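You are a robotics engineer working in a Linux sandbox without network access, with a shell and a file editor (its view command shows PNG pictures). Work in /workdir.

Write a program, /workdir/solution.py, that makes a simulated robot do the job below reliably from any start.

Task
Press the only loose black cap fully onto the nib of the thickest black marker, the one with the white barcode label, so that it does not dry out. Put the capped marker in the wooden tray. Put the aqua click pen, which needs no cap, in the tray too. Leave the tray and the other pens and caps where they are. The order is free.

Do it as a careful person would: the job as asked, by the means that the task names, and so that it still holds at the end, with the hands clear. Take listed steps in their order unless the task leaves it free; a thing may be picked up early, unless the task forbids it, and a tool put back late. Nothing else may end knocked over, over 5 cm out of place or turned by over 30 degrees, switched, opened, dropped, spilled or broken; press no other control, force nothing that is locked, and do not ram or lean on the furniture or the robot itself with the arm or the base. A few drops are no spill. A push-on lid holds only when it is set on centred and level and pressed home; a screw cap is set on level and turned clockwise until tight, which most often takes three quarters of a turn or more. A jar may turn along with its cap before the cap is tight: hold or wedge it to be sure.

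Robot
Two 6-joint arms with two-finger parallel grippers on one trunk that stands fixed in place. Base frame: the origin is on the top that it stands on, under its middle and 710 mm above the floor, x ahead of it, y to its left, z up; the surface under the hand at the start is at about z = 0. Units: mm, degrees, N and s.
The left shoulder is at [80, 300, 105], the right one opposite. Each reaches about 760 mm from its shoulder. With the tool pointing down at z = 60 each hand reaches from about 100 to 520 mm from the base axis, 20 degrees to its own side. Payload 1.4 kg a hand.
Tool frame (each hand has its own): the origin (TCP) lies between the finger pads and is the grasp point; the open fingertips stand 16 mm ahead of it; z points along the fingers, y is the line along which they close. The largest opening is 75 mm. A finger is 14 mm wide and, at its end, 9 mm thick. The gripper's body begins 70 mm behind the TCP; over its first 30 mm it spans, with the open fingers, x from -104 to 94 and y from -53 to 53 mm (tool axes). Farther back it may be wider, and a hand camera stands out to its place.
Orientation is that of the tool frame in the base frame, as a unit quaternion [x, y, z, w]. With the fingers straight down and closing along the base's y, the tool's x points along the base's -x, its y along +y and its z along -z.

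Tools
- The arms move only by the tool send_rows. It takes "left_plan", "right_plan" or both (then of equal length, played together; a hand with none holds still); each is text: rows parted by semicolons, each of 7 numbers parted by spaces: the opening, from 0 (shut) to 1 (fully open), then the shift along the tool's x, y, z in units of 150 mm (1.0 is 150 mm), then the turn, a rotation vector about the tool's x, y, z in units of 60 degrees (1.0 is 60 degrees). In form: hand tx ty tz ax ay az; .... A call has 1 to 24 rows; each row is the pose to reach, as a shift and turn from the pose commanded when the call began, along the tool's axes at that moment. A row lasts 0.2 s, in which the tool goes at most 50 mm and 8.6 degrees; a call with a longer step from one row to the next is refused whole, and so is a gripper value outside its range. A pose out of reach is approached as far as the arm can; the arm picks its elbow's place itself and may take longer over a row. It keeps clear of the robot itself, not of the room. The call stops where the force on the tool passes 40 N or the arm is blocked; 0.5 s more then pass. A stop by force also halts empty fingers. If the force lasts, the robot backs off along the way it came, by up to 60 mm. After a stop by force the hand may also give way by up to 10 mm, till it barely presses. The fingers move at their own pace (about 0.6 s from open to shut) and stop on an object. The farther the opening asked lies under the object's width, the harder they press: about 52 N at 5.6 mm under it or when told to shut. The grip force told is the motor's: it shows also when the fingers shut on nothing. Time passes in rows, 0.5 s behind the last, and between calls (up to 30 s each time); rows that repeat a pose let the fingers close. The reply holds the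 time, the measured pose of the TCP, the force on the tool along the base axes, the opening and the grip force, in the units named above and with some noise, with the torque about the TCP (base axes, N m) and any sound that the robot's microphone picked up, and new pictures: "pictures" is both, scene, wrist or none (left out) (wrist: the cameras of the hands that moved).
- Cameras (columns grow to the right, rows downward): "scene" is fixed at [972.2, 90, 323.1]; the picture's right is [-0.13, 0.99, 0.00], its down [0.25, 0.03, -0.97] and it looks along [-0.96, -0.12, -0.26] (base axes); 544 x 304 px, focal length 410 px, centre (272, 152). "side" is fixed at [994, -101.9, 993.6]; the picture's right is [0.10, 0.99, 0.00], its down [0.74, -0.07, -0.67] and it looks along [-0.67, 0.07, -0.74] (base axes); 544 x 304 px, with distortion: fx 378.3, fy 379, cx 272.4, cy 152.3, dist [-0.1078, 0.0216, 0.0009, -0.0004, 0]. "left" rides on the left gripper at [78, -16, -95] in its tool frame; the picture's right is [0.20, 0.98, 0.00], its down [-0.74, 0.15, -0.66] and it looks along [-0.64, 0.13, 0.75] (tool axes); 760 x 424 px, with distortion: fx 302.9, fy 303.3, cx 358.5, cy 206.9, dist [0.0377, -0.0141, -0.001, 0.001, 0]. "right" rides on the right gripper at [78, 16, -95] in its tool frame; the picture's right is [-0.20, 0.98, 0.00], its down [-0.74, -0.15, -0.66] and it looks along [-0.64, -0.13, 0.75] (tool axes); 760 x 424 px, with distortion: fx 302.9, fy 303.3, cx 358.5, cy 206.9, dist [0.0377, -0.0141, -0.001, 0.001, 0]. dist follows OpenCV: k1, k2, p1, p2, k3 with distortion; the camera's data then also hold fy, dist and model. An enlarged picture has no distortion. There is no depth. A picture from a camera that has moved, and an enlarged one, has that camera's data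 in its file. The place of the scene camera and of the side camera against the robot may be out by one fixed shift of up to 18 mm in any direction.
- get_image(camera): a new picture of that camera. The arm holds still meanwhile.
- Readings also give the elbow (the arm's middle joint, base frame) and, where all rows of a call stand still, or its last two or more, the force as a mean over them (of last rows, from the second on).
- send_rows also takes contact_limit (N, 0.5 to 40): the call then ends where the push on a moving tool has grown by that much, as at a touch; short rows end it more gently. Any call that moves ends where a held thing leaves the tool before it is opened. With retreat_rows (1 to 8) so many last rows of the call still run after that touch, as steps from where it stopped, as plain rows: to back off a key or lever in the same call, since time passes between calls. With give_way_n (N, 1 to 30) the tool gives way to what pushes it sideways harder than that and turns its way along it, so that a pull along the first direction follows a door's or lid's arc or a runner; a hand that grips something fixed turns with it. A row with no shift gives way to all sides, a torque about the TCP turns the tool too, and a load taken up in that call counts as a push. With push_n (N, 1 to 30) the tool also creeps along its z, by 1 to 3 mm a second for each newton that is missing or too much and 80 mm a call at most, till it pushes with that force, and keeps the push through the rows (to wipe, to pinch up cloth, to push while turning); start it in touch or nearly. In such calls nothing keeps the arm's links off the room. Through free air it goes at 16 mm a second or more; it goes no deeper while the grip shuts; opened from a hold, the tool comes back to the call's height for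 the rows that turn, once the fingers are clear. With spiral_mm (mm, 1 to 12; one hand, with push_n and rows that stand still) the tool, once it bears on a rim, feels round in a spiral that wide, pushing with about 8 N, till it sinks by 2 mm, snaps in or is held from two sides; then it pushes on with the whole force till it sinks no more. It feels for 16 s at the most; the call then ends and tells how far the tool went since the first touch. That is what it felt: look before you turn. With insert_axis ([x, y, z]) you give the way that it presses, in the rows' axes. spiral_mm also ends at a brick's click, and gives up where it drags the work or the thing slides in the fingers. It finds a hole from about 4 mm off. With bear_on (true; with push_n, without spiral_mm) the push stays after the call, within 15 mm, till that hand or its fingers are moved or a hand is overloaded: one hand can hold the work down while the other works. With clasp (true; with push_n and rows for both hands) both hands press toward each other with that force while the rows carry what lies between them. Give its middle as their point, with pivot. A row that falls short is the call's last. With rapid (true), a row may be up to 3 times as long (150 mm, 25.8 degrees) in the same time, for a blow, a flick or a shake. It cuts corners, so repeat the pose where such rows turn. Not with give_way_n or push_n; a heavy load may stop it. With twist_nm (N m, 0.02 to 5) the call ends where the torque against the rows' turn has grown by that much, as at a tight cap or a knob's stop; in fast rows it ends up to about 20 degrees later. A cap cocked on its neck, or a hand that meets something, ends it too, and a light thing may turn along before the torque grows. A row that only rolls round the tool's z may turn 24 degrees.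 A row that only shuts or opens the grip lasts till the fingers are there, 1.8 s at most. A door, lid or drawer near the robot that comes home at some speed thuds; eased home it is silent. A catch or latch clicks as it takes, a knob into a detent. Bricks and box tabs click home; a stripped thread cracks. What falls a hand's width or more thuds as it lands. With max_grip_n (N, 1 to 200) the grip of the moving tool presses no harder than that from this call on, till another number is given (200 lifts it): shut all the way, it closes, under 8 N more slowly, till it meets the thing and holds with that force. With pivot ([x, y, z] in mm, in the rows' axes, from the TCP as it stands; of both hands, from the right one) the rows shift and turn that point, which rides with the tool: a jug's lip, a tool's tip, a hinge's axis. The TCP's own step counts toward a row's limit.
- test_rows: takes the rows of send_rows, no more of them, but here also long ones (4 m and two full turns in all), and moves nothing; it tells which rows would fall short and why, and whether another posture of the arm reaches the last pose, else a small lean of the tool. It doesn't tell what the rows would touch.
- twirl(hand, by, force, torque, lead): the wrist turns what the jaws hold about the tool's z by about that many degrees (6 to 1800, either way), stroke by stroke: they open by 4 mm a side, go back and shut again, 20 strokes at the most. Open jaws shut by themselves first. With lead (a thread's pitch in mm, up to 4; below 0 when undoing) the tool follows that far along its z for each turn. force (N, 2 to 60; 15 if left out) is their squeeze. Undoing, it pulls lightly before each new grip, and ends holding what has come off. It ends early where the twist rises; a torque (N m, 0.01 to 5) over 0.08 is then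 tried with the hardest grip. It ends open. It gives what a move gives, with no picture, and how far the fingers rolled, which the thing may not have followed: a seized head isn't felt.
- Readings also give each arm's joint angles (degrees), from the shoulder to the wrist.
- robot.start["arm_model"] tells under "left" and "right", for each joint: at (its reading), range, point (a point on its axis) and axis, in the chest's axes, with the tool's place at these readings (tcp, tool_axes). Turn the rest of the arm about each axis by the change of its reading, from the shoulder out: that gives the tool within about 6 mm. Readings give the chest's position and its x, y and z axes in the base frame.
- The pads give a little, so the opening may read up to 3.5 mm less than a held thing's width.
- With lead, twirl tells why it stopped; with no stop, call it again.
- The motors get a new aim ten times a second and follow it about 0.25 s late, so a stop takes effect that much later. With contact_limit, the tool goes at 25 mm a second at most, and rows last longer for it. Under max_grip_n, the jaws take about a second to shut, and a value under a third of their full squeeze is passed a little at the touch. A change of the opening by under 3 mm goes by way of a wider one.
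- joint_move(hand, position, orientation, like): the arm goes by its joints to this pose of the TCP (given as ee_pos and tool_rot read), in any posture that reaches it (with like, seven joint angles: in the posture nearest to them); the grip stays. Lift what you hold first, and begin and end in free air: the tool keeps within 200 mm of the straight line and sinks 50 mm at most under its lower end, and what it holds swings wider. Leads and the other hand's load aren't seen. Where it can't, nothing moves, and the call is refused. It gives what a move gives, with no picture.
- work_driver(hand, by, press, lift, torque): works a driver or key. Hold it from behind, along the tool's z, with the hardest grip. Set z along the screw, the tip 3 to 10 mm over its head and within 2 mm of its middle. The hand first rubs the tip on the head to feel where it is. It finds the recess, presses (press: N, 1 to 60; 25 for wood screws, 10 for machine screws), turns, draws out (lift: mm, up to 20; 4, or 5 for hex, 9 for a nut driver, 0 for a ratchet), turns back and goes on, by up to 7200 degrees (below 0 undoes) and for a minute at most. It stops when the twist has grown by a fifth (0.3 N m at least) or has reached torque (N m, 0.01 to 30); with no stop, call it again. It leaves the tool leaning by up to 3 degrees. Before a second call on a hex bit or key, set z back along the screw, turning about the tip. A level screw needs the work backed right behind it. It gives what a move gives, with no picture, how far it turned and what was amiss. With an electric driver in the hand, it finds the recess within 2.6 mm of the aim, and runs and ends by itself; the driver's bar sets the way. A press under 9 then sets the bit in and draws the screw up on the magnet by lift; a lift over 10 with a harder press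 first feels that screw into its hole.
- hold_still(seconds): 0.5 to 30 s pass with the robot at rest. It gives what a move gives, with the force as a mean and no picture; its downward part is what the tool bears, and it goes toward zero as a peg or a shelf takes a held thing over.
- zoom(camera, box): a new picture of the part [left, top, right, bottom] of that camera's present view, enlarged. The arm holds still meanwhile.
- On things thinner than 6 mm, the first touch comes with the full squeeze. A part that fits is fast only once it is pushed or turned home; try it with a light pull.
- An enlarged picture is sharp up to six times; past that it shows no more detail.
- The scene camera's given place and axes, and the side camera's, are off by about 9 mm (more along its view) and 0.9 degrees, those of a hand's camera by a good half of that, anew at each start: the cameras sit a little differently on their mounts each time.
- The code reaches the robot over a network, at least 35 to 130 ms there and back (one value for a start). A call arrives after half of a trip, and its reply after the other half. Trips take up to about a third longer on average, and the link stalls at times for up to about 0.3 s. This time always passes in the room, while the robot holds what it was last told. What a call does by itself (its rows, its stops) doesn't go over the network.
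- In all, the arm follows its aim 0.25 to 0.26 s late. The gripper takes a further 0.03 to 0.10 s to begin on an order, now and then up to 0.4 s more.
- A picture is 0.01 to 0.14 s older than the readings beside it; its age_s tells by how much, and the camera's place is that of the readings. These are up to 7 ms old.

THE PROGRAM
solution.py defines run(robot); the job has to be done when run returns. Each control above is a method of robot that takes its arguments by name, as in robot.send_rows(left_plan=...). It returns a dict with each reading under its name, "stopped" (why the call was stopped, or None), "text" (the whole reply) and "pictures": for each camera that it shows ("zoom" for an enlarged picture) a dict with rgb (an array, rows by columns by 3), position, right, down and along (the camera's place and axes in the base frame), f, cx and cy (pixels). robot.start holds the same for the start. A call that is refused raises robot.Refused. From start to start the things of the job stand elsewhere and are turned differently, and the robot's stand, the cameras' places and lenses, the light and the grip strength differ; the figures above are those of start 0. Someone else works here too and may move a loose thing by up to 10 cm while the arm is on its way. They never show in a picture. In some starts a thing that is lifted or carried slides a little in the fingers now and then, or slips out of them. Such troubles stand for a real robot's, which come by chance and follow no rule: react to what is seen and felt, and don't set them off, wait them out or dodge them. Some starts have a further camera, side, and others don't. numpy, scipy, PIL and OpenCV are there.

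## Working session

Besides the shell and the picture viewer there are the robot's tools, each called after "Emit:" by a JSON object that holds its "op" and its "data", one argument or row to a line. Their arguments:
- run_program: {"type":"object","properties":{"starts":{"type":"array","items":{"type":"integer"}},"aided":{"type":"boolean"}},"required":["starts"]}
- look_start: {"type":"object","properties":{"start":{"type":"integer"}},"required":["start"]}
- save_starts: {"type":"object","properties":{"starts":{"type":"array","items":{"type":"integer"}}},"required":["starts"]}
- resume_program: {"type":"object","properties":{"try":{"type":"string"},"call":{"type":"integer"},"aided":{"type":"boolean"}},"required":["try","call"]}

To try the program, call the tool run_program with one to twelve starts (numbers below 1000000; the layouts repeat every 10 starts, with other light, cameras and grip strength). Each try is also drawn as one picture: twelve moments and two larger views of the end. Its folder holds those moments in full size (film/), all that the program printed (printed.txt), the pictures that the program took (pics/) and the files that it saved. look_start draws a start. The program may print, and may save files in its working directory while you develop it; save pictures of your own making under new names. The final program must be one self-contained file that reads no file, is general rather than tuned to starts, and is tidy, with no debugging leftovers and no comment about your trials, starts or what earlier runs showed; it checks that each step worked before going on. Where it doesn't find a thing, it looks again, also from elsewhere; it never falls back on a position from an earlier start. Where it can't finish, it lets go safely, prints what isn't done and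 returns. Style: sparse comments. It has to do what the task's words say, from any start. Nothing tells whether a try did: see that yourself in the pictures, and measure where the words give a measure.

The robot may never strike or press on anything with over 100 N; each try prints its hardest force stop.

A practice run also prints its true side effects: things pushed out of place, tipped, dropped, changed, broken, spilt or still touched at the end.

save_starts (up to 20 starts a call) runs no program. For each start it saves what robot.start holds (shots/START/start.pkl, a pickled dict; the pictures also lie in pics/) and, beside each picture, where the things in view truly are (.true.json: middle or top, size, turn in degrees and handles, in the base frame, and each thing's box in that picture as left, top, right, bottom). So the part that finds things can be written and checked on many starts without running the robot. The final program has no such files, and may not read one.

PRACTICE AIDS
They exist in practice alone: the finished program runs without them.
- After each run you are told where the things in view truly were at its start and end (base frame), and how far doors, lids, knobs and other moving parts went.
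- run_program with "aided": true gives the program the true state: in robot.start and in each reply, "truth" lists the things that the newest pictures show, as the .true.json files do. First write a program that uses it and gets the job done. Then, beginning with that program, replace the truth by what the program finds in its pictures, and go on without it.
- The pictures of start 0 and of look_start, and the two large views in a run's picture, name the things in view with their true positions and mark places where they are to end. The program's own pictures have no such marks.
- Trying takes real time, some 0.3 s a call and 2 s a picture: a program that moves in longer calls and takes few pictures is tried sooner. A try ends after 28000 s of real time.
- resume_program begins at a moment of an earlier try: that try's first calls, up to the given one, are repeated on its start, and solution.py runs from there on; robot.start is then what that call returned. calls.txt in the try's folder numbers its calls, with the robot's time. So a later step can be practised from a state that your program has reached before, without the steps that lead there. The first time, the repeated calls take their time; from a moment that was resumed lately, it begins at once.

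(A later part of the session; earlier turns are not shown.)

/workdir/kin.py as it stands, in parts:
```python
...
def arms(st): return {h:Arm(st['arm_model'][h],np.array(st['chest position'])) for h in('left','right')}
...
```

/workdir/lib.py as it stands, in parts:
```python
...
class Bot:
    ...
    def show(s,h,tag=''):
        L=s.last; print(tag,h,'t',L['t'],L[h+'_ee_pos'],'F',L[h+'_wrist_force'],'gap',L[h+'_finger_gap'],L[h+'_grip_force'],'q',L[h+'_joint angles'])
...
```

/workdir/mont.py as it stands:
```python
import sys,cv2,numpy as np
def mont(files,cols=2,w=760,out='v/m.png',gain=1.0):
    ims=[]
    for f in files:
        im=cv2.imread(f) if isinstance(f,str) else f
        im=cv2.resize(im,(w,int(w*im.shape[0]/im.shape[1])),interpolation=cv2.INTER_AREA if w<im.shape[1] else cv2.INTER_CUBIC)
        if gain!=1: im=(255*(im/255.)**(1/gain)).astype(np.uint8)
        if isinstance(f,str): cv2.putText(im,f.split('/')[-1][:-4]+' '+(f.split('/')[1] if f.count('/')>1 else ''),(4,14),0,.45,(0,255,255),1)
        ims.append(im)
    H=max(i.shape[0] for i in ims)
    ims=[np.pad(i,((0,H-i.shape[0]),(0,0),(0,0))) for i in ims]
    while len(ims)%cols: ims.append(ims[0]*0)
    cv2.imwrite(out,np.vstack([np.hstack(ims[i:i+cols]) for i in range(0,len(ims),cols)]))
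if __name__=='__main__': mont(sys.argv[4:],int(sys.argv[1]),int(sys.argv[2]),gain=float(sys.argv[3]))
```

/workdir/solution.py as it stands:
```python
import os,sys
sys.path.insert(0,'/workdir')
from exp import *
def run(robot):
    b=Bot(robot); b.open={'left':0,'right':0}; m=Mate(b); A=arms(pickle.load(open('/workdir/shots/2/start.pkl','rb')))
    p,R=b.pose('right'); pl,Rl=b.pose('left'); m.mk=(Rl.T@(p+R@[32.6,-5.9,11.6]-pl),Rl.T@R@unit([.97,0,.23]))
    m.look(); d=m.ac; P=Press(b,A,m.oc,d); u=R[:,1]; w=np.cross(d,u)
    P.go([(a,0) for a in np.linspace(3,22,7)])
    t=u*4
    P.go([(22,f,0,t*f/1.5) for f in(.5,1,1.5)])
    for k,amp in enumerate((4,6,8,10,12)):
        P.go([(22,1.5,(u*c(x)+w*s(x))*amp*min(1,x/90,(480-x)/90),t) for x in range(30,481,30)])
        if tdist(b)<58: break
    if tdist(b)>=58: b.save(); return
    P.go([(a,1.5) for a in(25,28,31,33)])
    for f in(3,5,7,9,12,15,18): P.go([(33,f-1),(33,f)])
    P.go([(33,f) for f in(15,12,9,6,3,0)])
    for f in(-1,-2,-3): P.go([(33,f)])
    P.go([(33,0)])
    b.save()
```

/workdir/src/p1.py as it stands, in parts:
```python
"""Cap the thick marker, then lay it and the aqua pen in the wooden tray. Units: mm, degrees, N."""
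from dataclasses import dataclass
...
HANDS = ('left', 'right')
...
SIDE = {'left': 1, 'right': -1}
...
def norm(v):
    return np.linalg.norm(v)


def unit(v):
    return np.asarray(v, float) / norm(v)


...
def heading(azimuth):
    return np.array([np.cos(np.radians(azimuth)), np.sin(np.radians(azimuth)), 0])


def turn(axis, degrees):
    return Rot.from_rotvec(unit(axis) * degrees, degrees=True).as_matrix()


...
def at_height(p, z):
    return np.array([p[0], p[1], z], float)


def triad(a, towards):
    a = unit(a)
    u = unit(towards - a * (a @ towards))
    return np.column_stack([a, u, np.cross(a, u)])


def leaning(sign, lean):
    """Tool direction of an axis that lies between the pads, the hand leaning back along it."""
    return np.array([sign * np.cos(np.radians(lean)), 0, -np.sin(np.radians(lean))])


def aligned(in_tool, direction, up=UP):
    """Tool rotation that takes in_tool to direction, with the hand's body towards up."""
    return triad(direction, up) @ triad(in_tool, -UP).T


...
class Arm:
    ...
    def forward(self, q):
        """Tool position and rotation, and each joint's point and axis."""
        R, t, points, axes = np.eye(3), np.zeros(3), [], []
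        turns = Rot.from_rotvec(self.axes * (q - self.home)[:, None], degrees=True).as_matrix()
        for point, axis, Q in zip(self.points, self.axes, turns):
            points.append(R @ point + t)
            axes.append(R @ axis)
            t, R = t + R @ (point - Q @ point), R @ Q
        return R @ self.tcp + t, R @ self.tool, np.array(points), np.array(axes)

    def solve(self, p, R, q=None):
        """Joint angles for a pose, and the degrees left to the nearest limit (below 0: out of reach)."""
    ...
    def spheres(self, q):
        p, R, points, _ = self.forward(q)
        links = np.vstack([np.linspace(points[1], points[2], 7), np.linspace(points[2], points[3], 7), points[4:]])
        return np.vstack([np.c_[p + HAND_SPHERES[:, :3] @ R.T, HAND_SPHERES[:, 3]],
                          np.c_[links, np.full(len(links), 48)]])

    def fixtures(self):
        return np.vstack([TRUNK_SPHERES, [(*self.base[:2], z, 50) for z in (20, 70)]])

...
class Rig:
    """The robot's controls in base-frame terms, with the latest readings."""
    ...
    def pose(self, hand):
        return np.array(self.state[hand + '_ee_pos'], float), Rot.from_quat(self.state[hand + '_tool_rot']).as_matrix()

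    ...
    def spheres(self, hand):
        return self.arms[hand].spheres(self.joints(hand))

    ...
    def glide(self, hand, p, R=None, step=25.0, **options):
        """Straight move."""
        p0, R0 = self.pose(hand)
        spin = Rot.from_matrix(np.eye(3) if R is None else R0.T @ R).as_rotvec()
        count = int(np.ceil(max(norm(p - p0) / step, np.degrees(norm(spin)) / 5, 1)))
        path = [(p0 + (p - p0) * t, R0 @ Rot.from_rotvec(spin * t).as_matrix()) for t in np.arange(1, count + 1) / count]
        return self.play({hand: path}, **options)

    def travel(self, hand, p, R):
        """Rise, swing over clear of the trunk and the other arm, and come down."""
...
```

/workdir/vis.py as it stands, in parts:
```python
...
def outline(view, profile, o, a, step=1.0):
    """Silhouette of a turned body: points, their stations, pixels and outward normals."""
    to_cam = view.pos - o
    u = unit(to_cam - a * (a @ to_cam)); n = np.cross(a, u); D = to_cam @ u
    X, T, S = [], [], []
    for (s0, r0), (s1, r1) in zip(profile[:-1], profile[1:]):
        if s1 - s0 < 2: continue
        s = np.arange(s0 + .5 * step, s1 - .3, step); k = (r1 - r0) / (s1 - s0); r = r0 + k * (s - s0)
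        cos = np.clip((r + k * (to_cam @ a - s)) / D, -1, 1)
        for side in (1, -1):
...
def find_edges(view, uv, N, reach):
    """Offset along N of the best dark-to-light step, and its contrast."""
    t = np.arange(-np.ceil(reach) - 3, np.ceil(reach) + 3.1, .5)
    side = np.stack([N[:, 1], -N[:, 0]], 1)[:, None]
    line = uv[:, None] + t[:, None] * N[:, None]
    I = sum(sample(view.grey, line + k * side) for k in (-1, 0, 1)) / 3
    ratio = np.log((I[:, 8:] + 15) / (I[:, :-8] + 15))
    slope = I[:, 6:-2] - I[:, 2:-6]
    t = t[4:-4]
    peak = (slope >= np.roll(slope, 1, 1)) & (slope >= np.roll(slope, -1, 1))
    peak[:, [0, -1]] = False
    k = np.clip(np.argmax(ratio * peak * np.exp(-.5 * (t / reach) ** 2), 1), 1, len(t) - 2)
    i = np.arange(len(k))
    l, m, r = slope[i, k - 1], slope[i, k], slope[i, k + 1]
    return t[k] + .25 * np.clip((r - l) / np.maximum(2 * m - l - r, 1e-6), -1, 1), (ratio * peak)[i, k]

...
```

View /workdir/v/m.png

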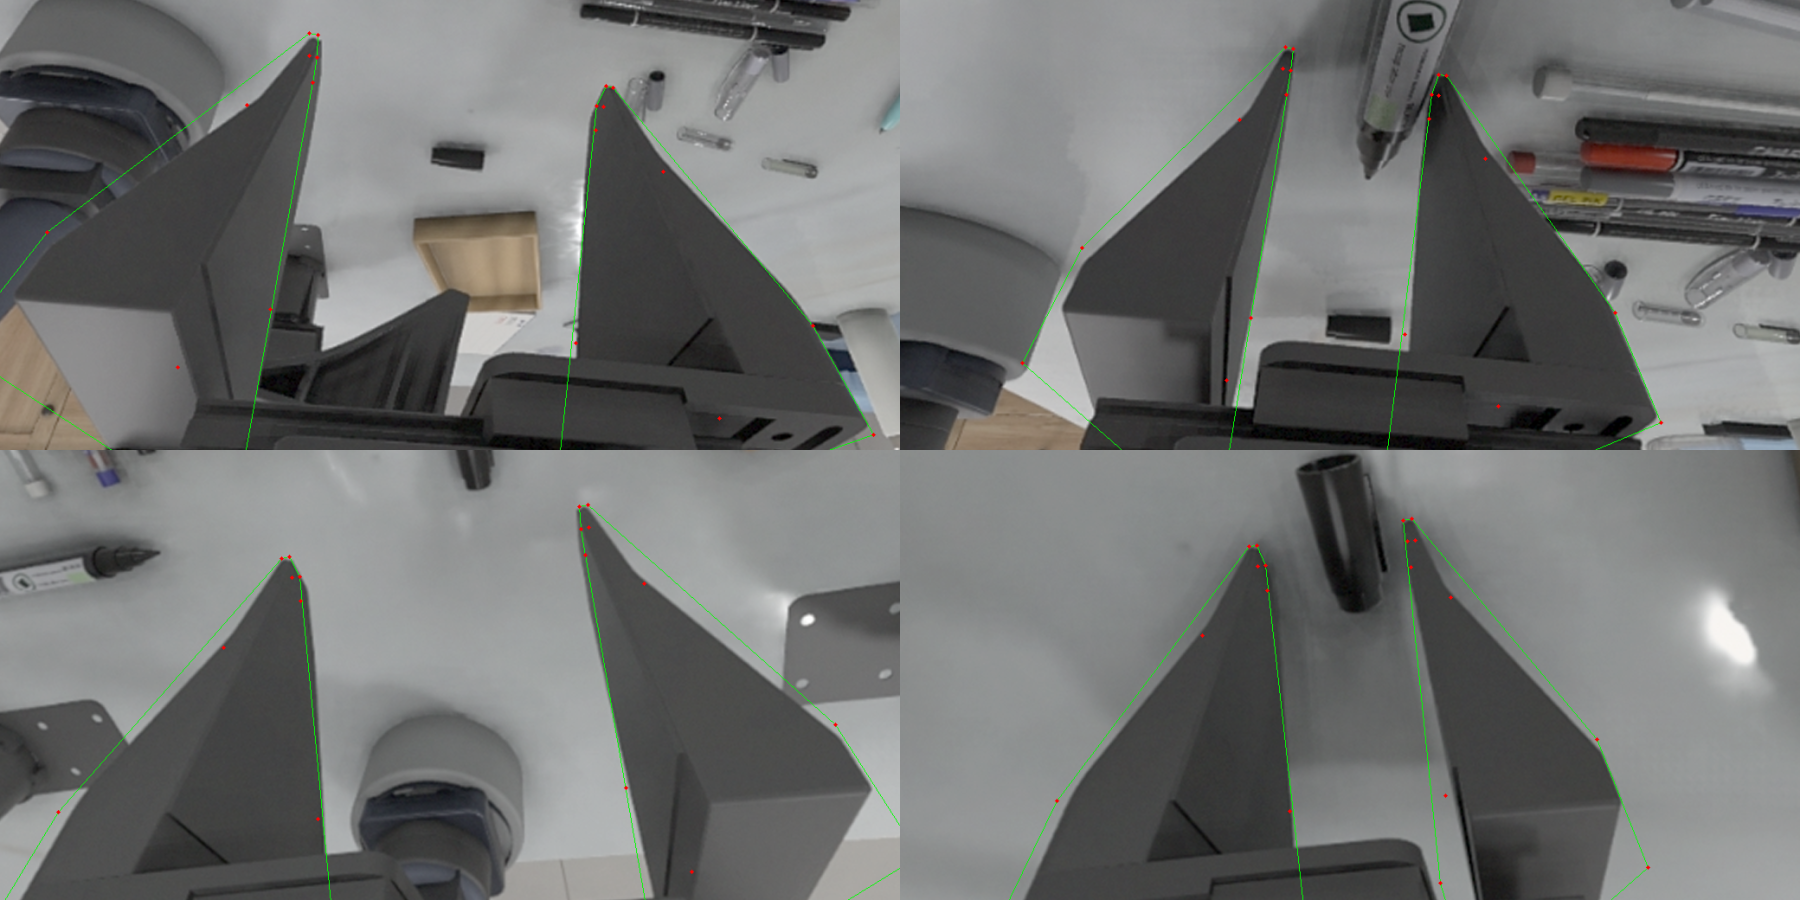

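```bash
cd /workdir && cat > src/p2.py <<'EOF'


# ---------------------------------------------------------------- things

@dataclass
class Axis:
    """Where a long thing lies: its station 0 and the direction in which stations grow."""
    origin: np.ndarray
    direction: np.ndarray

    def at(self, station):
        return self.origin + np.multiply.outer(station, self.direction)

    def to_base(self, p, R):
        return Axis(p + R @ self.origin, R @ self.direction)

    def to_tool(self, p, R):
        return Axis(R.T @ (self.origin - p), R.T @ self.direction)

    @staticmethod
    def through(point, direction, station):
        return Axis(point - station * direction, direction)


class Thing:
    """A turned body: (station, radius) profile, the station to grip, and where it is black or has a clip."""

    def __init__(self, name, profile, grip, black=None, clip=(0, 0)):
        self.name, self.grip, self.black, self.clip = name, grip, black, clip
        self.profile = np.array(profile, float)
        self.length, self.radius = self.profile.max(0)


CAP = Thing('cap', [(0, 7.3), (32, 6.9), (32, 6.2), (37, 6.2), (38, 5.4)], 21, black=(3, 35), clip=(2.6, 29.5))
MARKER = Thing('marker', [(0, .9), (11.3, 3.55), (11.3, 4.5), (18.4, 5.3), (18.4, 6.36), (29.3, 6.36), (29.3, 8),
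                          (121, 8), (122, 7.2)], 66, black=(11, 33))
CAPPED = Thing('capped marker', [(0, 5.4), (1, 6.2), (6, 6.2), (6, 6.9), (38, 7.3), (38, 8), (129.7, 8), (130.7, 7.2)],
               66, black=(3, 41), clip=(8.5, 35.4))
PEN = Thing('aqua pen', [(0, 5), (105, 5)], 52.5)
NECK, SHOULDER = 18.4, 29.3
TRAY = np.array([200, 110, 24.0])
# One finger's corners in the tool frame, y counted outwards from its pad.
FINGER = np.array([(6.5, 0, 15.5), (6.5, 2, 15.5), (0, 0, 15.5), (0, 2, 15.5), (-5.5, 0, 11), (-23, 0, -12), (5, 8, -14),
                   (-75, 0, -66), (5, 25, -50), (5, 25, -68), (5, 0, -68)])


def circle(centre, normal, radius, count):
    _, u, v = triad(normal, np.eye(3)[np.argmin(np.abs(normal))]).T
    t = np.linspace(0, 2 * np.pi, count, endpoint=False)
    return centre + radius * (np.outer(np.cos(t), u) + np.outer(np.sin(t), v))


def finger_corners(p, R, gap, side):
    return p + ((FINGER + [0, gap / 2, 0]) * [1, side, 1]) @ R.T


# ---------------------------------------------------------------- pictures

class View:
    """A picture with its camera; valid marks the pixels that the robot does not hide."""

    def __init__(self, picture, shift=0.0, white=1.0):
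        self.rgb = np.asarray(picture['rgb'], np.float32) / np.float32(white)
        self.grey = self.rgb.mean(2)
        self.valid = np.ones(self.grey.shape, np.uint8)
        self.position = np.asarray(picture['position'], float) + shift
        self.axes = np.array([picture['right'], picture['down'], picture['along']], float)
        self.f = np.array([picture['f'], picture.get('fy', picture['f'])], float)
        self.c = np.array([picture['cx'], picture['cy']], float)
        self.dist = np.array(picture.get('dist', np.zeros(5)), float)

    def project(self, X):
        c = (np.asarray(X, float) - self.position) @ self.axes.T
        x, y = np.moveaxis(c[..., :2] / np.maximum(c[..., 2:], 1.0), -1, 0)
        k1, k2, p1, p2, k3 = self.dist
        r2 = np.minimum(x * x + y * y, 2.5)
        gain = 1 + r2 * (k1 + r2 * (k2 + r2 * k3))
        near = r2 < 2.5
        return np.stack([x * gain + near * (2 * p1 * x * y + p2 * (r2 + 2 * x * x)),
                         y * gain + near * (2 * p2 * x * y + p1 * (r2 + 2 * y * y))], -1) * self.f + self.c

    def ray(self, uv):
        K = np.array([[self.f[0], 0, self.c[0]], [0, self.f[1], self.c[1]], [0, 0, 1]])
        xy = cv2.undistortPoints(np.array(uv, float).reshape(1, 1, 2), K, self.dist)[0, 0]
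        return unit(np.r_[xy, 1] @ self.axes)

    def scale(self, point):
        """Pixels to a millimetre there."""
        return self.f[0] / max((point - self.position) @ self.axes[2], 30)

    def sees(self, uv, margin=2):
        h, w = self.grey.shape
        u, v = np.moveaxis(np.round(uv).astype(int), -1, 0)
        inside = (u >= margin) & (u < w - margin) & (v >= margin) & (v < h - margin)
        return inside & (self.valid[np.clip(v, 0, h - 1), np.clip(u, 0, w - 1)] > 0)

    def hide(self, points, grow=0.0):
        hull = cv2.convexHull(np.clip(self.project(points), -9999, 9999).astype(np.int32))
        cv2.fillConvexPoly(self.valid, hull, 0)
        if grow:
            cv2.polylines(self.valid, [hull], True, 0, int(2 * grow * self.scale(points[0])) + 1)

    def hide_spheres(self, spheres):
        for *centre, radius in spheres:
            if (centre - self.position) @ self.axes[2] > .6 * radius:
                self.hide(circle(centre, centre - self.position, radius + 6, 12))

    def plan(self, image, centre, half, z, step):
        """The image laid onto a level plane: grid points, values, and where they are seen well."""
        k = np.arange(-half, half + step, step)
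        grid = np.stack(np.meshgrid(centre[0] + k, centre[1] + k, [z], indexing='ij'), -1)[:, :, 0]
        uv = self.project(grid)
        steep = np.linalg.norm(grid[..., :2] - self.position[:2], axis=-1) < 1.7 * (self.position[2] - z)
        image = cv2.GaussianBlur(image, (0, 0), max(.35 * step * self.scale(at_height(centre, z)), .3))
        values = cv2.remap(image, uv.astype(np.float32), None, cv2.INTER_LINEAR, borderMode=cv2.BORDER_REPLICATE)
        return grid, values, self.sees(uv) & steep

    def brightness(self):
        return np.percentile(self.rgb[::3, ::3].max(2)[self.valid[::3, ::3] > 0], 65)

    def smooth(self):
        return cv2.GaussianBlur(self.rgb, (0, 0), 1.0) + 5

    def wood(self):
        r, g, b = cv2.split(self.smooth())
        return ((r > 1.33 * b) & (g > 1.12 * b) & (r > 1.05 * g) & (r < 1.6 * g) & (r > .2 * self.brightness())).astype(np.float32)

    def aqua(self):
        r, g, b = cv2.split(self.smooth())
        return ((g > 1.2 * r) & (b > 1.2 * r) & (b < 1.2 * g) & (g > .4 * self.brightness())).astype(np.float32)

    def clutter(self):
        """Whatever is not bare table; glare and soft shadows do not count."""
        rgb, bright = self.smooth(), self.brightness()
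        value = np.minimum(rgb.max(2), bright)
        dent = cv2.morphologyEx(value, cv2.MORPH_BLACKHAT, np.ones((9, 9), np.uint8))
        return ((dent > .16 * bright) | (value < .35 * bright) | (rgb.max(2) > 1.3 * rgb.min(2))).astype(np.float32)


def slopes(grey, sigma):
    """Gradient of log brightness, scaled so that a sharp step reads its full height."""
    log = cv2.GaussianBlur(np.log(grey + 15), (0, 0), sigma)
    return [cv2.Sobel(log, cv2.CV_32F, *order) * np.float32(np.hypot(sigma, .8) * 2.5 / 8) for order in ((1, 0), (0, 1))]


def best_shift(gradient, uv, normals, reach, stride=1):
    """The pixel shift that lays an outline best onto dark-to-light steps, and its score."""
    gx, gy = (np.pad(g, reach + 1) for g in gradient)
    k = np.arange(-reach, reach + 1, stride)
    du, dv = (m.ravel() for m in np.meshgrid(k, k))
    u, v = np.round(uv).astype(int).T[..., None] + reach + 1
    score = np.clip(gx[v + dv, u + du] * normals[:, :1] + gy[v + dv, u + du] * normals[:, 1:], -.3, .7).mean(0)
    i = np.argmax(score)
    return np.array([du[i], dv[i]]), score[i]


def mount_error(view, p, R, gap):
    """Shift of a hand's camera, in the tool frame, that puts the fingertips where they show."""
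    gradient, tips, seen = slopes(view.grey, 1.2), [], []
    for side in (1, -1):
        corners = finger_corners(p, R, gap, side)[:7]
        hull = cv2.convexHull(view.project(corners).astype(np.float32))[:, 0]
        uv, normals = [], []
        for a, b in zip(hull, np.roll(hull, -1, 0)):
            normal = unit([b[1] - a[1], a[0] - b[0]])
            normal *= np.sign(normal @ (a - hull.mean(0)))
            if normal[1] < .4:
                uv += list(np.linspace(a, b, int(norm(b - a)) + 2))
                normals += [normal] * (len(uv) - len(normals))
        uv, normals = np.array(uv), np.array(normals)
        shift, score = best_shift([g / 2 for g in gradient], uv, normals, 36)
        if score < .25:
            return None
        tips.append(corners[0])
        seen.append(view.project(corners[0]) + shift)
    found = least_squares(lambda t: (view.project(np.array(tips) - R @ t) - seen).ravel(), np.zeros(3))
    return found.x if norm(found.fun) < 5 and norm(found.x) < 18 else None


# ---------------------------------------------------------------- finding black things

def outline(view, thing, axis, step=1.0):
    """Silhouette of a turned body: points, their stations, pixels and outward normals."""
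    a, to_camera = axis.direction, view.position - axis.origin
    _, u, n = triad(a, to_camera).T
    X, T, S = [], [], []
    for (s0, r0), (s1, r1) in zip(thing.profile[:-1], thing.profile[1:]):
        if s1 - s0 < 2:
            continue
        s, slope = np.arange(s0 + .5 * step, s1 - .3, step), (r1 - r0) / (s1 - s0)
        r = r0 + slope * (s - s0)
        cos = np.clip((r + slope * (to_camera @ a - s)) / (to_camera @ u), -1, 1)
        for side in (1, -1):
            m = np.outer(cos, u) + side * np.outer(np.sqrt(1 - cos ** 2), n)
            X.append(axis.at(s) + r[:, None] * m)
            T.append(a + slope * m)
            S.append(s)
    spokes = circle(0, a, 1, 32 if step >= 1 else 64)
    rings = [axis.at(s) + r * spokes for s, r in thing.profile]
    for (s, r), ring in zip(thing.profile, rings):
        every = 1 if r > 4 else 4
        X.append(ring[::every])
        T.append(np.cross(a, spokes)[::every])
        S.append(np.full(len(X[-1]), s))
    X, T, S = np.vstack(X), np.vstack(T), np.concatenate(S)
    uv = view.project(X)
    d = view.project(X + .05 * T) - uv
    N = np.stack([d[:, 1], -d[:, 0]], 1) / (np.linalg.norm(d, axis=1, keepdims=True) + 1e-12)
    N *= np.sign(np.sum(N * (uv - view.project(axis.at(S))), 1))[:, None]
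    probe = uv + N * .35 * view.scale(axis.at(thing.length / 2))
    flat = [view.project(ring).astype(np.float32) for ring in rings]
    keep = view.sees(uv, 3)
    for pair in zip(flat, flat[1:]):
        hull = cv2.convexHull(np.vstack(pair), clockwise=False)[:, 0]
        edge, rel = np.roll(hull, -1, 0) - hull, probe[:, None] - hull
        keep &= (edge[:, 0] * rel[..., 1] - edge[:, 1] * rel[..., 0] < 0).any(1)
    return X[keep], S[keep], uv[keep], N[keep]


def find_edges(view, uv, N, reach):
    """Offset along N of the best dark-to-light step, and its contrast."""
    t = np.arange(-np.ceil(reach) - 3, np.ceil(reach) + 3.1, .5)
    line, along = uv[:, None] + t[:, None] * N[:, None], np.stack([N[:, 1], -N[:, 0]], 1)[:, None]
    grey = sum(map_coordinates(view.grey, np.moveaxis(line + k * along, -1, 0)[::-1], order=1, mode='nearest')
               for k in (-1, 0, 1)) / 3
    slope, t = grey[:, 6:-2] - grey[:, 2:-6], t[4:-4]
    peak = (slope >= np.roll(slope, 1, 1)) & (slope >= np.roll(slope, -1, 1))
    peak[:, [0, -1]] = False
    contrast = peak * np.log((grey[:, 8:] + 15) / (grey[:, :-8] + 15))
    i, k = np.arange(len(uv)), np.clip(np.argmax(contrast * np.exp(-.5 * (t / reach) ** 2), 1), 1, len(t) - 2)
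    before, top, after = slope[i, k - 1], slope[i, k], slope[i, k + 1]
    return t[k] + .25 * np.clip((after - before) / np.maximum(2 * top - before - after, 1e-6), -1, 1), contrast[i, k]


def slide(view, thing, axis, span, reach, turns=(0,), depths=(0,)):
    """Coarse match: shift and turn the silhouette of a span of stations across the line of sight."""
    middle = np.mean(span)
    centre = axis.at(middle)
    sight, px = unit(centre - view.position), view.scale(centre)
    gradient = [g * view.valid for g in slopes(view.grey, max(.5 * px, .8))]
    best = -1, axis
    for depth in depths:
        for degrees in turns:
            point, direction = centre + depth * sight, turn(sight, degrees) @ axis.direction
            _, S, uv, N = outline(view, thing, Axis.through(point, direction, middle), 1.5)
            use = (S >= span[0]) & (S <= span[1])
            if use.sum() >= 10:
                shift, score = best_shift(gradient, uv[use], N[use], int(reach * px), max(1, int(.6 * px)))
                point = view.position + view.ray(view.project(point) + shift) * norm(point - view.position)
                if score > best[0]:
                    best = score, Axis.through(point, direction, middle)
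    return best[1]


def fit(view, thing, axis, span, sigma=(6, 4), reach=2.0, step=1.0):
    """Fit a span of the silhouette (sigma: doubt of the guess, mm and degrees).

    Returns the axis, and for the outline points in view their stations and whether each found its edge.
    """
    middle = np.mean(span)
    centre0, direction0 = centre, direction = axis.at(middle), axis.direction
    px = view.scale(centre)
    prior = 1 / np.r_[np.full(3, sigma[0]), np.full(2, np.radians(sigma[1])), 1, 1] ** 2
    clip = np.zeros(2)
    for window in np.geomspace(max(reach * px, 2.5), 2.0, 7):
        X, S, uv, N = outline(view, thing, Axis.through(centre, direction, middle), step)
        X, S, uv, N = (v[(S >= span[0]) & (S <= span[1])] for v in (X, S, uv, N))
        if len(X) < 12:
            return axis, np.zeros(1), np.zeros(1, bool)
        # A clip may widen either flank.
        flank = (X - centre) @ np.cross(direction, view.position - centre)
        on_clip = np.stack([flank > 0, flank < 0], 1) * ((S > thing.clip[0]) & (S < thing.clip[1]))[:, None] * px
        offset, contrast = find_edges(view, uv + N * (on_clip @ clip)[:, None], N, window)
        sways = circle(0, direction, 1, 4)[:2]
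        moves = list(np.eye(3)) + [np.cross(np.cross(direction, sway), X - centre) for sway in sways]
        J = np.column_stack([np.sum((view.project(X + 1e-3 * m) - uv) * N, 1) * 1e3 for m in moves] + [on_clip])
        back, x = np.r_[centre0 - centre, sways @ direction0, -clip], np.zeros(7)
        for scale in np.geomspace(window, max(window / 6, .4), 5):
            w = np.clip((contrast - .15) / .35, 0, 1) / (1 + ((offset - J @ x) / scale) ** 2) ** 2 / max(scale, .8) ** 2
            x = np.linalg.solve(J.T @ (J * w[:, None]) + np.diag(prior), J.T @ (w * offset) + prior * back)
        centre, direction = centre + x[:3], unit(direction + x[3:5] @ sways)
        clip = np.clip(clip + x[5:], 0, 2.6)
        prior[5:] = 1
        prior[5 + np.argmin(clip)] = 1e4 if window < 3.5 else 1
    good = (np.abs(offset - J @ x) < max(1.0, .25 * px)) & (contrast > .25)
    return Axis.through(centre, direction, middle), S, good


def black_candidates(view, thing, centre, half, count):
    """Match a top-down template of the thing over a square of the table; best (score, axis) first."""
    step = 1.5
    grid, value, seen = view.plan(view.rgb.max(2), centre, half, thing.radius, step)
    gy, gx = (g * seen for g in slopes(value, 1.0))
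    dark = np.clip((.55 - value / view.brightness()) / .2, 0, 1).astype(np.float32) * seen
    pad, size = int(thing.length / step), len(grid)
    stations = np.arange(2, thing.length - 1, 3.0)
    radii = np.interp(stations, *thing.profile.T) + .5
    core = [(s, t) for s in np.arange(*thing.black, 4.0) for t in (-3.5, 0, 3.5)]
    best, azimuths = np.zeros_like(value), np.zeros_like(value)
    for azimuth in np.arange(0, 360, 6):
        a, n = heading(azimuth)[:2], heading(azimuth + 90)[:2]

        def mean(image, points):
            image = np.pad(image, pad)
            corners = np.round((np.array(points) - [thing.length / 2, 0]) @ [a, n] / step).astype(int) + pad
            return sum(image[i:i + size, j:j + size] for i, j in corners) / len(corners)

        def edge(normal, points):
            return mean(np.clip(gx * np.float32(normal[0]) + gy * np.float32(normal[1]), -.3, .8), points) / .8

        flanks = np.minimum(edge(n, np.c_[stations, radii]), edge(-n, np.c_[stations, -radii]) + .3)
        flanks = (flanks + np.minimum(edge(-n, np.c_[stations, -radii]), flanks + .3)) / 2
        ends = edge(-a, [(0, t * thing.profile[0, 1]) for t in (-.6, 0, .6)]) + edge(a, [(thing.length, t) for t in (-3, 0, 3)])
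        score = .5 * flanks + .1 * ends + .3 * mean(dark, core)
        azimuths[score > best] = azimuth
        best = np.maximum(best, score)
    found = []
    for _ in range(count):
        i = np.unravel_index(np.argmax(best), best.shape)
        found.append((best[i], Axis.through(grid[i], heading(azimuths[i]), thing.length / 2)))
        best[np.linalg.norm(grid - grid[i], axis=-1) < 20] = 0
    return found
EOF
cat > dev.py <<'EOF'
import pickle,os
np.set_printoptions(precision=1,suppress=True,linewidth=180)
LOG=[]
_picture=Rig.picture
def picture(self,hand,box=None):
    p=_picture(self,hand,box)
    st={k:v for k,v in self.state.items() if k not in('pictures','arm_model','text')}
    LOG.append(dict(hand=hand,box=box,state=st,cam={k:v for k,v in p.items() if k!='rgb'},jpg=cv2.imencode('.png',np.asarray(p['rgb']))[1],tag=TAG[0]))
    return p
Rig.picture=picture
TAG=['']
_run=run
def run(robot):
    if 'arm_model' not in robot.start: robot.start['arm_model']=pickle.load(open('/workdir/shots/2/start.pkl','rb'))['arm_model']
    try: _run(robot)
    finally: pickle.dump((LOG,robot.start['arm_model']),open('log.pkl','wb'))
EOF
cat > collect.py <<'EOF'
def run(robot):
    rig=Rig(robot)
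    for h in HANDS: rig.glide(h,at_height(rig.pose(h)[0],150))
    rest={h:(np.array([290,270*SIDE[h],150.]),aligned(leaning(1,0),heading(180))) for h in HANDS}
    for h in HANDS: rig.travel(h,*rest[h]); rig.picture(h)
    for h,spots in(('left',[(190,190,120,90,0),(300,100,150,140,0),(400,110,130,120,15)]),('right',[(230,-60,120,0,15),(200,-200,150,215,0),(330,-150,150,205,0),(400,-70,150,215,15)])):
        for x,y,z,az,lean in spots:
            R=aligned(leaning(1,lean),heading(az)) if az else aligned(leaning(-1,lean),heading(180))
            try: rig.travel(h,np.array([x,y,z],float),R)
            except Setback as e: print(h,x,y,e); continue
            rig.picture(h)
            if z==120: rig.picture(h,[190,0,570,212])
        rig.travel(h,*rest[h])
EOF
cat src/p1.py src/p2.py collect.py dev.py > solution.py && python3 -c "import solution"
```

```text
(no output)
```

Emit:
{"op": "run_program", "data": {
  "starts": [1,3,4,5,6,8],
  "aided": true
}}

```text
start 1: the program ran to its end; ended at 40 s after 34 calls; force stops 0; side effects: none; picture: runs/010_start1/film.png
truly, at the start (base frame, mm): thick black marker middle [180.0, 219.0, 8.0], turned -180.0 degrees; wooden pen tray middle [239.0, -195.0, 12.0], turned 136.0 degrees; aqua click pen middle [460.0, 114.0, 5.0], turned -160.0 degrees; black double marker middle [367.0, 322.0, 5.0], turned -99.0 degrees; black brush pen middle [373.0, 334.0, 5.0], turned -98.0 degrees; black sign pen middle [357.0, 289.0, 5.0], turned -99.0 degrees; peach gel pen middle [346.0, 315.0, 5.0], turned -99.0 degrees; grey twin-tip pen middle [337.0, 306.0, 4.0], turned -100.0 degrees; phone stand middle [452.0, -373.0, 37.0], turned -114.0 degrees; long double marker cap middle [302.0, 333.0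, 6.0], turned 81.0 degrees; white gel pen cap middle [340.0, 206.0, 4.0], turned -90.0 degrees; charcoal pencil guard middle [369.0, 193.0, 4.0], turned -88.0 degrees; olive gel pen middle [333.0, 379.0, 4.0], turned -94.0 degrees; long grey twin marker cap middle [363.0, 177.0, 12.0], turned -88.0 degrees; long red twin marker cap middle [362.0, 184.0, 5.0], turned -88.0 degrees; pen holder middle [477.0, 426.0, 51.0], turned -83.0 degrees
truly, at the end (base frame, mm): thick black marker middle [180.0, 219.0, 8.0], turned -180.0 degrees; wooden pen tray middle [239.0, -195.0, 12.0], turned 136.0 degrees; aqua click pen middle [460.0, 114.0, 5.0], turned -160.0 degrees; frosted gel pen middle [300.0, 231.0, 4.0], turned -97.0 degrees; grey twin-tip pen middle [337.0, 306.0, 4.0], turned -100.0 degrees; black sign pen middle [357.0, 289.0, 5.0], turned -99.0 degrees; long double marker cap middle [302.0, 333.0, 6.0], turned 81.0 degrees; white gel pen middle [286.0, 206.0, 4.0], turned -90.0 degrees; peach gel pen middle [346.0, 315.0, 5.0], turned -99.0 degrees; black charcoal pencil middle [308.0, 191.0, 4.0], turned -88.0 degrees; white gel pen cap middle [340.0, 206.0, 4.0], turned -90.0 degrees; grey twin marker middle [324.0, 176.0, 11.0], turned -88.0 degrees; black double marker middle [367.0, 322.0, 5.0], turned -99.0 degrees; red twin marker middle [323.0, 182.0, 5.0], turned -88.0 degrees; blue gel pen middle [290.0, 164.0, 9.0], turned -89.0 degrees; red gel pen middle [293.0, 170.0, 4.0], turned -88.0 degrees
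truly, parts that move: broad pen nib turns from 0 (shut) to 2 (open) degrees: 0 at the start, 0 to 0 on the way, 0 at the end; pen button slides from 0 (shut) to 5 (open) mm: -0 at the start, -0 to -0 on the way, -0 at the end

start 3: the program ran to its end; ended at 38 s after 34 calls; force stops 0; side effects: none; picture: runs/010_start3/film.png
truly, at the start (base frame, mm): thick black marker middle [130.0, 169.0, 8.0], turned -180.0 degrees; wooden pen tray middle [387.0, -165.0, 12.0], turned -32.0 degrees; aqua click pen middle [410.0, 64.0, 5.0], turned -160.0 degrees; pen holder middle [427.0, 376.0, 51.0], turned -83.0 degrees; black brush pen middle [323.0, 284.0, 5.0], turned -98.0 degrees; black double marker middle [317.0, 272.0, 5.0], turned -99.0 degrees; phone stand middle [402.0, -423.0, 37.0], turned -114.0 degrees; peach gel pen middle [296.0, 265.0, 5.0], turned -99.0 degrees; black sign pen middle [307.0, 239.0, 5.0], turned -99.0 degrees; grey twin-tip pen middle [287.0, 256.0, 4.0], turned -100.0 degrees; olive gel pen middle [283.0, 329.0, 4.0], turned -94.0 degrees; grey rollerball pen middle [284.0, 365.0, 5.0], turned -92.0 degrees; long double marker cap middle [252.0, 283.0, 6.0], turned 81.0 degrees; pen button middle [391.0, 117.0, 4.0], slid to -0.0 (shut 0.0, open 5.0); long grey twin marker cap middle [313.0, 127.0, 12.0], turned -88.0 degrees; frosted gel pen middle [250.0, 181.0, 4.0], turned -97.0 degrees
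truly, at the end (base frame, mm): thick black marker middle [130.0, 169.0, 8.0], turned -180.0 degrees; wooden pen tray middle [387.0, -165.0, 12.0], turned -32.0 degrees; aqua click pen middle [410.0, 64.0, 5.0], turned -160.0 degrees; peach gel pen middle [296.0, 265.0, 5.0], turned -99.0 degrees; black double marker middle [317.0, 272.0, 5.0], turned -99.0 degrees; grey twin-tip pen middle [287.0, 256.0, 4.0], turned -100.0 degrees; black brush pen middle [323.0, 284.0, 5.0], turned -98.0 degrees; black sign pen middle [307.0, 239.0, 5.0], turned -99.0 degrees; long double marker cap middle [252.0, 283.0, 6.0], turned 81.0 degrees; olive gel pen middle [283.0, 329.0, 4.0], turned -94.0 degrees; grey rollerball pen middle [284.0, 365.0, 5.0], turned -92.0 degrees; frosted gel pen middle [250.0, 181.0, 4.0], turned -97.0 degrees; white gel pen middle [236.0, 156.0, 4.0], turned -90.0 degrees; pen holder middle [427.0, 376.0, 51.0], turned -83.0 degrees; black charcoal pencil middle [258.0, 141.0, 4.0], turned -88.0 degrees; long grey twin marker cap middle [313.0, 127.0, 12.0], turned -88.0 degrees
truly, parts that move: pen button slides from 0 (shut) to 5 (open) mm: -0 at the start, -0 to -0 on the way, -0 at the end; broad pen nib turns from 0 (shut) to 2 (open) degrees: 0 at the start, 0 to 0 on the way, 0 at the end

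start 4: the program ran to its end; ended at 41 s after 33 calls; force stops 0; side effects: none; picture: runs/010_start4/film.png
truly, at the start (base frame, mm): thick black marker middle [180.0, 119.0, 8.0], turned -180.0 degrees; wooden pen tray middle [256.0, -290.0, 12.0], turned 112.0 degrees; aqua click pen middle [460.0, 14.0, 5.0], turned -160.0 degrees; pen holder middle [477.0, 326.0, 51.0], turned -83.0 degrees; black brush pen middle [373.0, 234.0, 5.0], turned -98.0 degrees; grey rollerball pen middle [334.0, 315.0, 5.0], turned -92.0 degrees; olive gel pen middle [333.0, 279.0, 4.0], turned -94.0 degrees; black double marker middle [367.0, 222.0, 5.0], turned -99.0 degrees; peach gel pen middle [346.0, 215.0, 5.0], turned -99.0 degrees; grey twin-tip pen middle [337.0, 206.0, 4.0], turned -100.0 degrees; long double marker cap middle [302.0, 233.0, 6.0], turned 81.0 degrees; black sign pen middle [357.0, 189.0, 5.0], turned -99.0 degrees; phone stand middle [452.0, -473.0, 37.0], turned -114.0 degrees; frosted gel pen middle [300.0, 131.0, 4.0], turned -97.0 degrees; white gel pen cap middle [340.0, 106.0, 4.0], turned -90.0 degrees; long red twin marker cap middle [362.0, 84.0, 5.0], turned -88.0 degrees
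truly, at the end (base frame, mm): thick black marker middle [180.0, 119.0, 8.0], turned -180.0 degrees; wooden pen tray middle [256.0, -290.0, 12.0], turned 112.0 degrees; aqua click pen middle [460.0, 14.0, 5.0], turned -160.0 degrees; long double marker cap middle [302.0, 233.0, 6.0], turned 81.0 degrees; olive gel pen middle [333.0, 279.0, 4.0], turned -94.0 degrees; grey rollerball pen middle [334.0, 315.0, 5.0], turned -92.0 degrees; peach gel pen middle [346.0, 215.0, 5.0], turned -99.0 degrees; grey twin-tip pen middle [337.0, 206.0, 4.0], turned -100.0 degrees; black double marker middle [367.0, 222.0, 5.0], turned -99.0 degrees; black brush pen middle [373.0, 234.0, 5.0], turned -98.0 degrees; black sign pen middle [357.0, 189.0, 5.0], turned -99.0 degrees; frosted gel pen middle [300.0, 131.0, 4.0], turned -97.0 degrees; white gel pen middle [286.0, 106.0, 4.0], turned -90.0 degrees; pen holder middle [477.0, 326.0, 51.0], turned -83.0 degrees; white gel pen cap middle [340.0, 106.0, 4.0], turned -90.0 degrees; black charcoal pencil middle [308.0, 91.0, 4.0], turned -88.0 degrees
truly, parts that move: broad pen nib turns from 0 (shut) to 2 (open) degrees: 0 at the start, 0 to 0 on the way, 0 at the end; pen button slides from 0 (shut) to 5 (open) mm: -0 at the start, -0 to -0 on the way, -0 at the end

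start 5: the program ran to its end; ended at 39 s after 35 calls; force stops 0; side effects: none; picture: runs/010_start5/film.png
truly, at the start (base frame, mm): thick black marker middle [180.0, 169.0, 8.0], turned -180.0 degrees; wooden pen tray middle [368.0, -218.0, 12.0], turned 110.0 degrees; aqua click pen middle [460.0, 64.0, 5.0], turned -160.0 degrees; black brush pen middle [373.0, 284.0, 5.0], turned -98.0 degrees; black double marker middle [367.0, 272.0, 5.0], turned -99.0 degrees; pen holder middle [477.0, 376.0, 51.0], turned -83.0 degrees; peach gel pen middle [346.0, 265.0, 5.0], turned -99.0 degrees; black sign pen middle [357.0, 239.0, 5.0], turned -99.0 degrees; grey twin-tip pen middle [337.0, 256.0, 4.0], turned -100.0 degrees; olive gel pen middle [333.0, 329.0, 4.0], turned -94.0 degrees; long double marker cap middle [302.0, 283.0, 6.0], turned 81.0 degrees; grey rollerball pen middle [334.0, 365.0, 5.0], turned -92.0 degrees; phone stand middle [452.0, -423.0, 37.0], turned -114.0 degrees; white gel pen cap middle [340.0, 156.0, 4.0], turned -90.0 degrees; frosted gel pen middle [300.0, 181.0, 4.0], turned -97.0 degrees; charcoal pencil guard middle [369.0, 143.0, 4.0], turned -88.0 degrees
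truly, at the end (base frame, mm): thick black marker middle [180.0, 169.0, 8.0], turned -180.0 degrees; wooden pen tray middle [368.0, -218.0, 12.0], turned 110.0 degrees; aqua click pen middle [460.0, 64.0, 5.0], turned -160.0 degrees; long double marker cap middle [302.0, 283.0, 6.0], turned 81.0 degrees; grey twin-tip pen middle [337.0, 256.0, 4.0], turned -100.0 degrees; peach gel pen middle [346.0, 265.0, 5.0], turned -99.0 degrees; black sign pen middle [357.0, 239.0, 5.0], turned -99.0 degrees; black double marker middle [367.0, 272.0, 5.0], turned -99.0 degrees; olive gel pen middle [333.0, 329.0, 4.0], turned -94.0 degrees; black brush pen middle [373.0, 284.0, 5.0], turned -98.0 degrees; frosted gel pen middle [300.0, 181.0, 4.0], turned -97.0 degrees; grey rollerball pen middle [334.0, 365.0, 5.0], turned -92.0 degrees; white gel pen middle [286.0, 156.0, 4.0], turned -90.0 degrees; white gel pen cap middle [340.0, 156.0, 4.0], turned -90.0 degrees; black charcoal pencil middle [308.0, 141.0, 4.0], turned -88.0 degrees; grey twin marker middle [324.0, 126.0, 11.0], turned -88.0 degrees
truly, parts that move: broad pen nib turns from 0 (shut) to 2 (open) degrees: 0 at the start, 0 to 0 on the way, 0 at the end; pen button slides from 0 (shut) to 5 (open) mm: -0 at the start, -0 to -0 on the way, -0 at the end

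start 6: the program ran to its end; ended at 39 s after 33 calls; force stops 0; side effects: none; picture: runs/010_start6/film.png
truly, at the start (base frame, mm): thick black marker middle [180.0, 169.0, 8.0], turned -180.0 degrees; wooden pen tray middle [391.0, -208.0, 12.0], turned 14.0 degrees; aqua click pen middle [460.0, 64.0, 5.0], turned -160.0 degrees; black brush pen middle [373.0, 284.0, 5.0], turned -98.0 degrees; black double marker middle [367.0, 272.0, 5.0], turned -99.0 degrees; pen holder middle [477.0, 376.0, 51.0], turned -83.0 degrees; peach gel pen middle [346.0, 265.0, 5.0], turned -99.0 degrees; black sign pen middle [357.0, 239.0, 5.0], turned -99.0 degrees; grey twin-tip pen middle [337.0, 256.0, 4.0], turned -100.0 degrees; olive gel pen middle [333.0, 329.0, 4.0], turned -94.0 degrees; long double marker cap middle [302.0, 283.0, 6.0], turned 81.0 degrees; grey rollerball pen middle [334.0, 365.0, 5.0], turned -92.0 degrees; phone stand middle [452.0, -423.0, 37.0], turned -114.0 degrees; white gel pen cap middle [340.0, 156.0, 4.0], turned -90.0 degrees; frosted gel pen middle [300.0, 181.0, 4.0], turned -97.0 degrees; long red twin marker cap middle [362.0, 134.0, 5.0], turned -88.0 degrees
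truly, at the end (base frame, mm): thick black marker middle [180.0, 169.0, 8.0], turned -180.0 degrees; wooden pen tray middle [391.0, -208.0, 12.0], turned 14.0 degrees; aqua click pen middle [460.0, 64.0, 5.0], turned -160.0 degrees; long double marker cap middle [302.0, 283.0, 6.0], turned 81.0 degrees; grey twin-tip pen middle [337.0, 256.0, 4.0], turned -100.0 degrees; peach gel pen middle [346.0, 265.0, 5.0], turned -99.0 degrees; black sign pen middle [357.0, 239.0, 5.0], turned -99.0 degrees; black double marker middle [367.0, 272.0, 5.0], turned -99.0 degrees; olive gel pen middle [333.0, 329.0, 4.0], turned -94.0 degrees; black brush pen middle [373.0, 284.0, 5.0], turned -98.0 degrees; frosted gel pen middle [300.0, 181.0, 4.0], turned -97.0 degrees; grey rollerball pen middle [334.0, 365.0, 5.0], turned -92.0 degrees; white gel pen middle [286.0, 156.0, 4.0], turned -90.0 degrees; white gel pen cap middle [340.0, 156.0, 4.0], turned -90.0 degrees; black charcoal pencil middle [308.0, 141.0, 4.0], turned -88.0 degrees; grey twin marker middle [324.0, 126.0, 11.0], turned -88.0 degrees
truly, parts that move: broad pen nib turns from 0 (shut) to 2 (open) degrees: 0 at the start, 0 to 0 on the way, 0 at the end; pen button slides from 0 (shut) to 5 (open) mm: -0 at the start, -0 to -0 on the way, -0 at the end

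start 8: the program ran to its end; ended at 41 s after 35 calls; force stops 0; side effects: none; picture: runs/010_start8/film.png
truly, at the start (base frame, mm): thick black marker middle [180.0, 169.0, 8.0], turned -180.0 degrees; wooden pen tray middle [425.0, -163.0, 12.0], turned -156.0 degrees; aqua click pen middle [460.0, 64.0, 5.0], turned -160.0 degrees; black brush pen middle [373.0, 284.0, 5.0], turned -98.0 degrees; black double marker middle [367.0, 272.0, 5.0], turned -99.0 degrees; pen holder middle [477.0, 376.0, 51.0], turned -83.0 degrees; peach gel pen middle [346.0, 265.0, 5.0], turned -99.0 degrees; black sign pen middle [357.0, 239.0, 5.0], turned -99.0 degrees; grey twin-tip pen middle [337.0, 256.0, 4.0], turned -100.0 degrees; olive gel pen middle [333.0, 329.0, 4.0], turned -94.0 degrees; long double marker cap middle [302.0, 283.0, 6.0], turned 81.0 degrees; grey rollerball pen middle [334.0, 365.0, 5.0], turned -92.0 degrees; phone stand middle [452.0, -423.0, 37.0], turned -114.0 degrees; white gel pen cap middle [340.0, 156.0, 4.0], turned -90.0 degrees; charcoal pencil guard middle [369.0, 143.0, 4.0], turned -88.0 degrees; frosted gel pen middle [300.0, 181.0, 4.0], turned -97.0 degrees
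truly, at the end (base frame, mm): thick black marker middle [180.0, 169.0, 8.0], turned -180.0 degrees; wooden pen tray middle [425.0, -163.0, 12.0], turned -156.0 degrees; aqua click pen middle [460.0, 64.0, 5.0], turned -160.0 degrees; long double marker cap middle [302.0, 283.0, 6.0], turned 81.0 degrees; grey twin-tip pen middle [337.0, 256.0, 4.0], turned -100.0 degrees; peach gel pen middle [346.0, 265.0, 5.0], turned -99.0 degrees; black sign pen middle [357.0, 239.0, 5.0], turned -99.0 degrees; olive gel pen middle [333.0, 329.0, 4.0], turned -94.0 degrees; black double marker middle [367.0, 272.0, 5.0], turned -99.0 degrees; black brush pen middle [373.0, 284.0, 5.0], turned -98.0 degrees; frosted gel pen middle [300.0, 181.0, 4.0], turned -97.0 degrees; grey rollerball pen middle [334.0, 365.0, 5.0], turned -92.0 degrees; white gel pen middle [286.0, 156.0, 4.0], turned -90.0 degrees; white gel pen cap middle [340.0, 156.0, 4.0], turned -90.0 degrees; black charcoal pencil middle [308.0, 141.0, 4.0], turned -88.0 degrees; grey twin marker middle [324.0, 126.0, 11.0], turned -88.0 degrees
truly, parts that move: broad pen nib turns from 0 (shut) to 2 (open) degrees: 0 at the start, 0 to 0 on the way, 0 at the end; pen button slides from 0 (shut) to 5 (open) mm: -0 at the start, -0 to -0 on the way, -0 at the end
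```

```bash
cd /workdir && cat > off.py <<'EOF'
import sys,pickle,glob,time,re
ns={}
exec(''.join(open('src/'+f).read() for f in sorted(__import__('os').listdir('src')) if f.endswith('.py')),globals())
from mont import mont
np.set_printoptions(precision=1,suppress=True,linewidth=200)
def load(run):
    L,model=pickle.load(open(glob.glob('runs/'+run+'*')[0]+'/log.pkl','rb'))
    for e in L: e['pic']={**e['cam'],'rgb':cv2.imdecode(e['jpg'],1)}
    return L,model
def rig_of(e,model):
    class R: start={**e['state'],'arm_model':model}
    return Rig(R)
def bgr(v,g=.8): return (255*np.clip(v.rgb[...,::-1]/255,0,1)**g).astype(np.uint8).copy()
def shade(im,v): im[v.valid==0]=im[v.valid==0]//2+np.uint8([60,0,0]); return im
def line(im,v,ax,L,col=(0,255,0)):
    a,b=np.round(v.project(ax.at(np.array([0,L])))).astype(int); cv2.line(im,tuple(a),tuple(b),col,1); cv2.circle(im,tuple(a),3,col,1)
EOF
cat > t5.py <<'EOF'
from off import *
ims=[]
for s in(1,3,4,5,6,8):
    L,model=load('010_start%d'%s); sh={}
    for h in HANDS:
        E=[]
        for e in L:
            if e['hand']==h and e['box'] is None:
                rig=rig_of(e,model); E.append(mount_error(View(e['pic']),*rig.pose(h),rig.gap(h)))
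        ok=np.array([x for x in E if x is not None]); print(s,h,len(ok),len(E),np.median(ok,0),np.ptp(ok,axis=0), np.median(L[0 if h=='left' else 1]['pic']['rgb'][:140].reshape(-1,3),0)); sh[h]=np.median(ok,0)
    if s==3:
      for e in L:
        if e['box']: continue
        h=e['hand']; rig=rig_of(e,model); p,R=rig.pose(h); v=View(e['pic'],R@sh[h])
        for sd in(1,-1): v.hide(finger_corners(p,R,rig.gap(h),sd),2)
        v.valid[315:]=0; v.hide_spheres(np.vstack([rig.spheres(OTHER[h]),rig.arms[h].fixtures()]))
        ims.append(shade(bgr(v),v))
mont(ims,3,600)
EOF
python3 t5.py
```

```text
1 left 4 4 [  6.    1.2 -11.4] [0.5 0.9 1.4] [91. 95. 97.]
1 right 3 5 [-5.4 -2.7 -0.2] [1.5 0.4 1.3] [118. 121. 125.]
3 left 3 4 [ -1.7   3.4 -10.3] [0.5 1.  0.9] [91. 95. 94.]
3 right 1 5 [-8.5 -3.9  5.2] [0. 0. 0.] [92. 96. 94.]
4 left 2 4 [-4.5  0.9  5.6] [0.5 0.1 0.1] [ 97. 105. 109.]
4 right 4 5 [ 6.1 -7.3 -4.1] [1.4 0.9 0.7] [104. 104. 106.]
5 left 3 4 [-2.2  5.3 -3.3] [1.6 0.9 1.1] [95. 98. 99.]
5 right 4 5 [-3.5 -4.8 -1.6] [3.4 1.3 0.7] [133. 131. 130.]
6 left 3 4 [ 4.7  6.4 -5.9] [1.9 0.5 1.8] [126. 129. 126.]
6 right 3 5 [-2.9 -0.9 -2.7] [1.6 1.9 0.9] [133. 137. 134.]
8 left 3 4 [-0.1  0.7  0.5] [0.2 0.7 1.2] [111. 114. 115.]
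8 right 1 5 [-3.6  3.2 -1. ] [0. 0. 0.] [124. 125. 123.]
```

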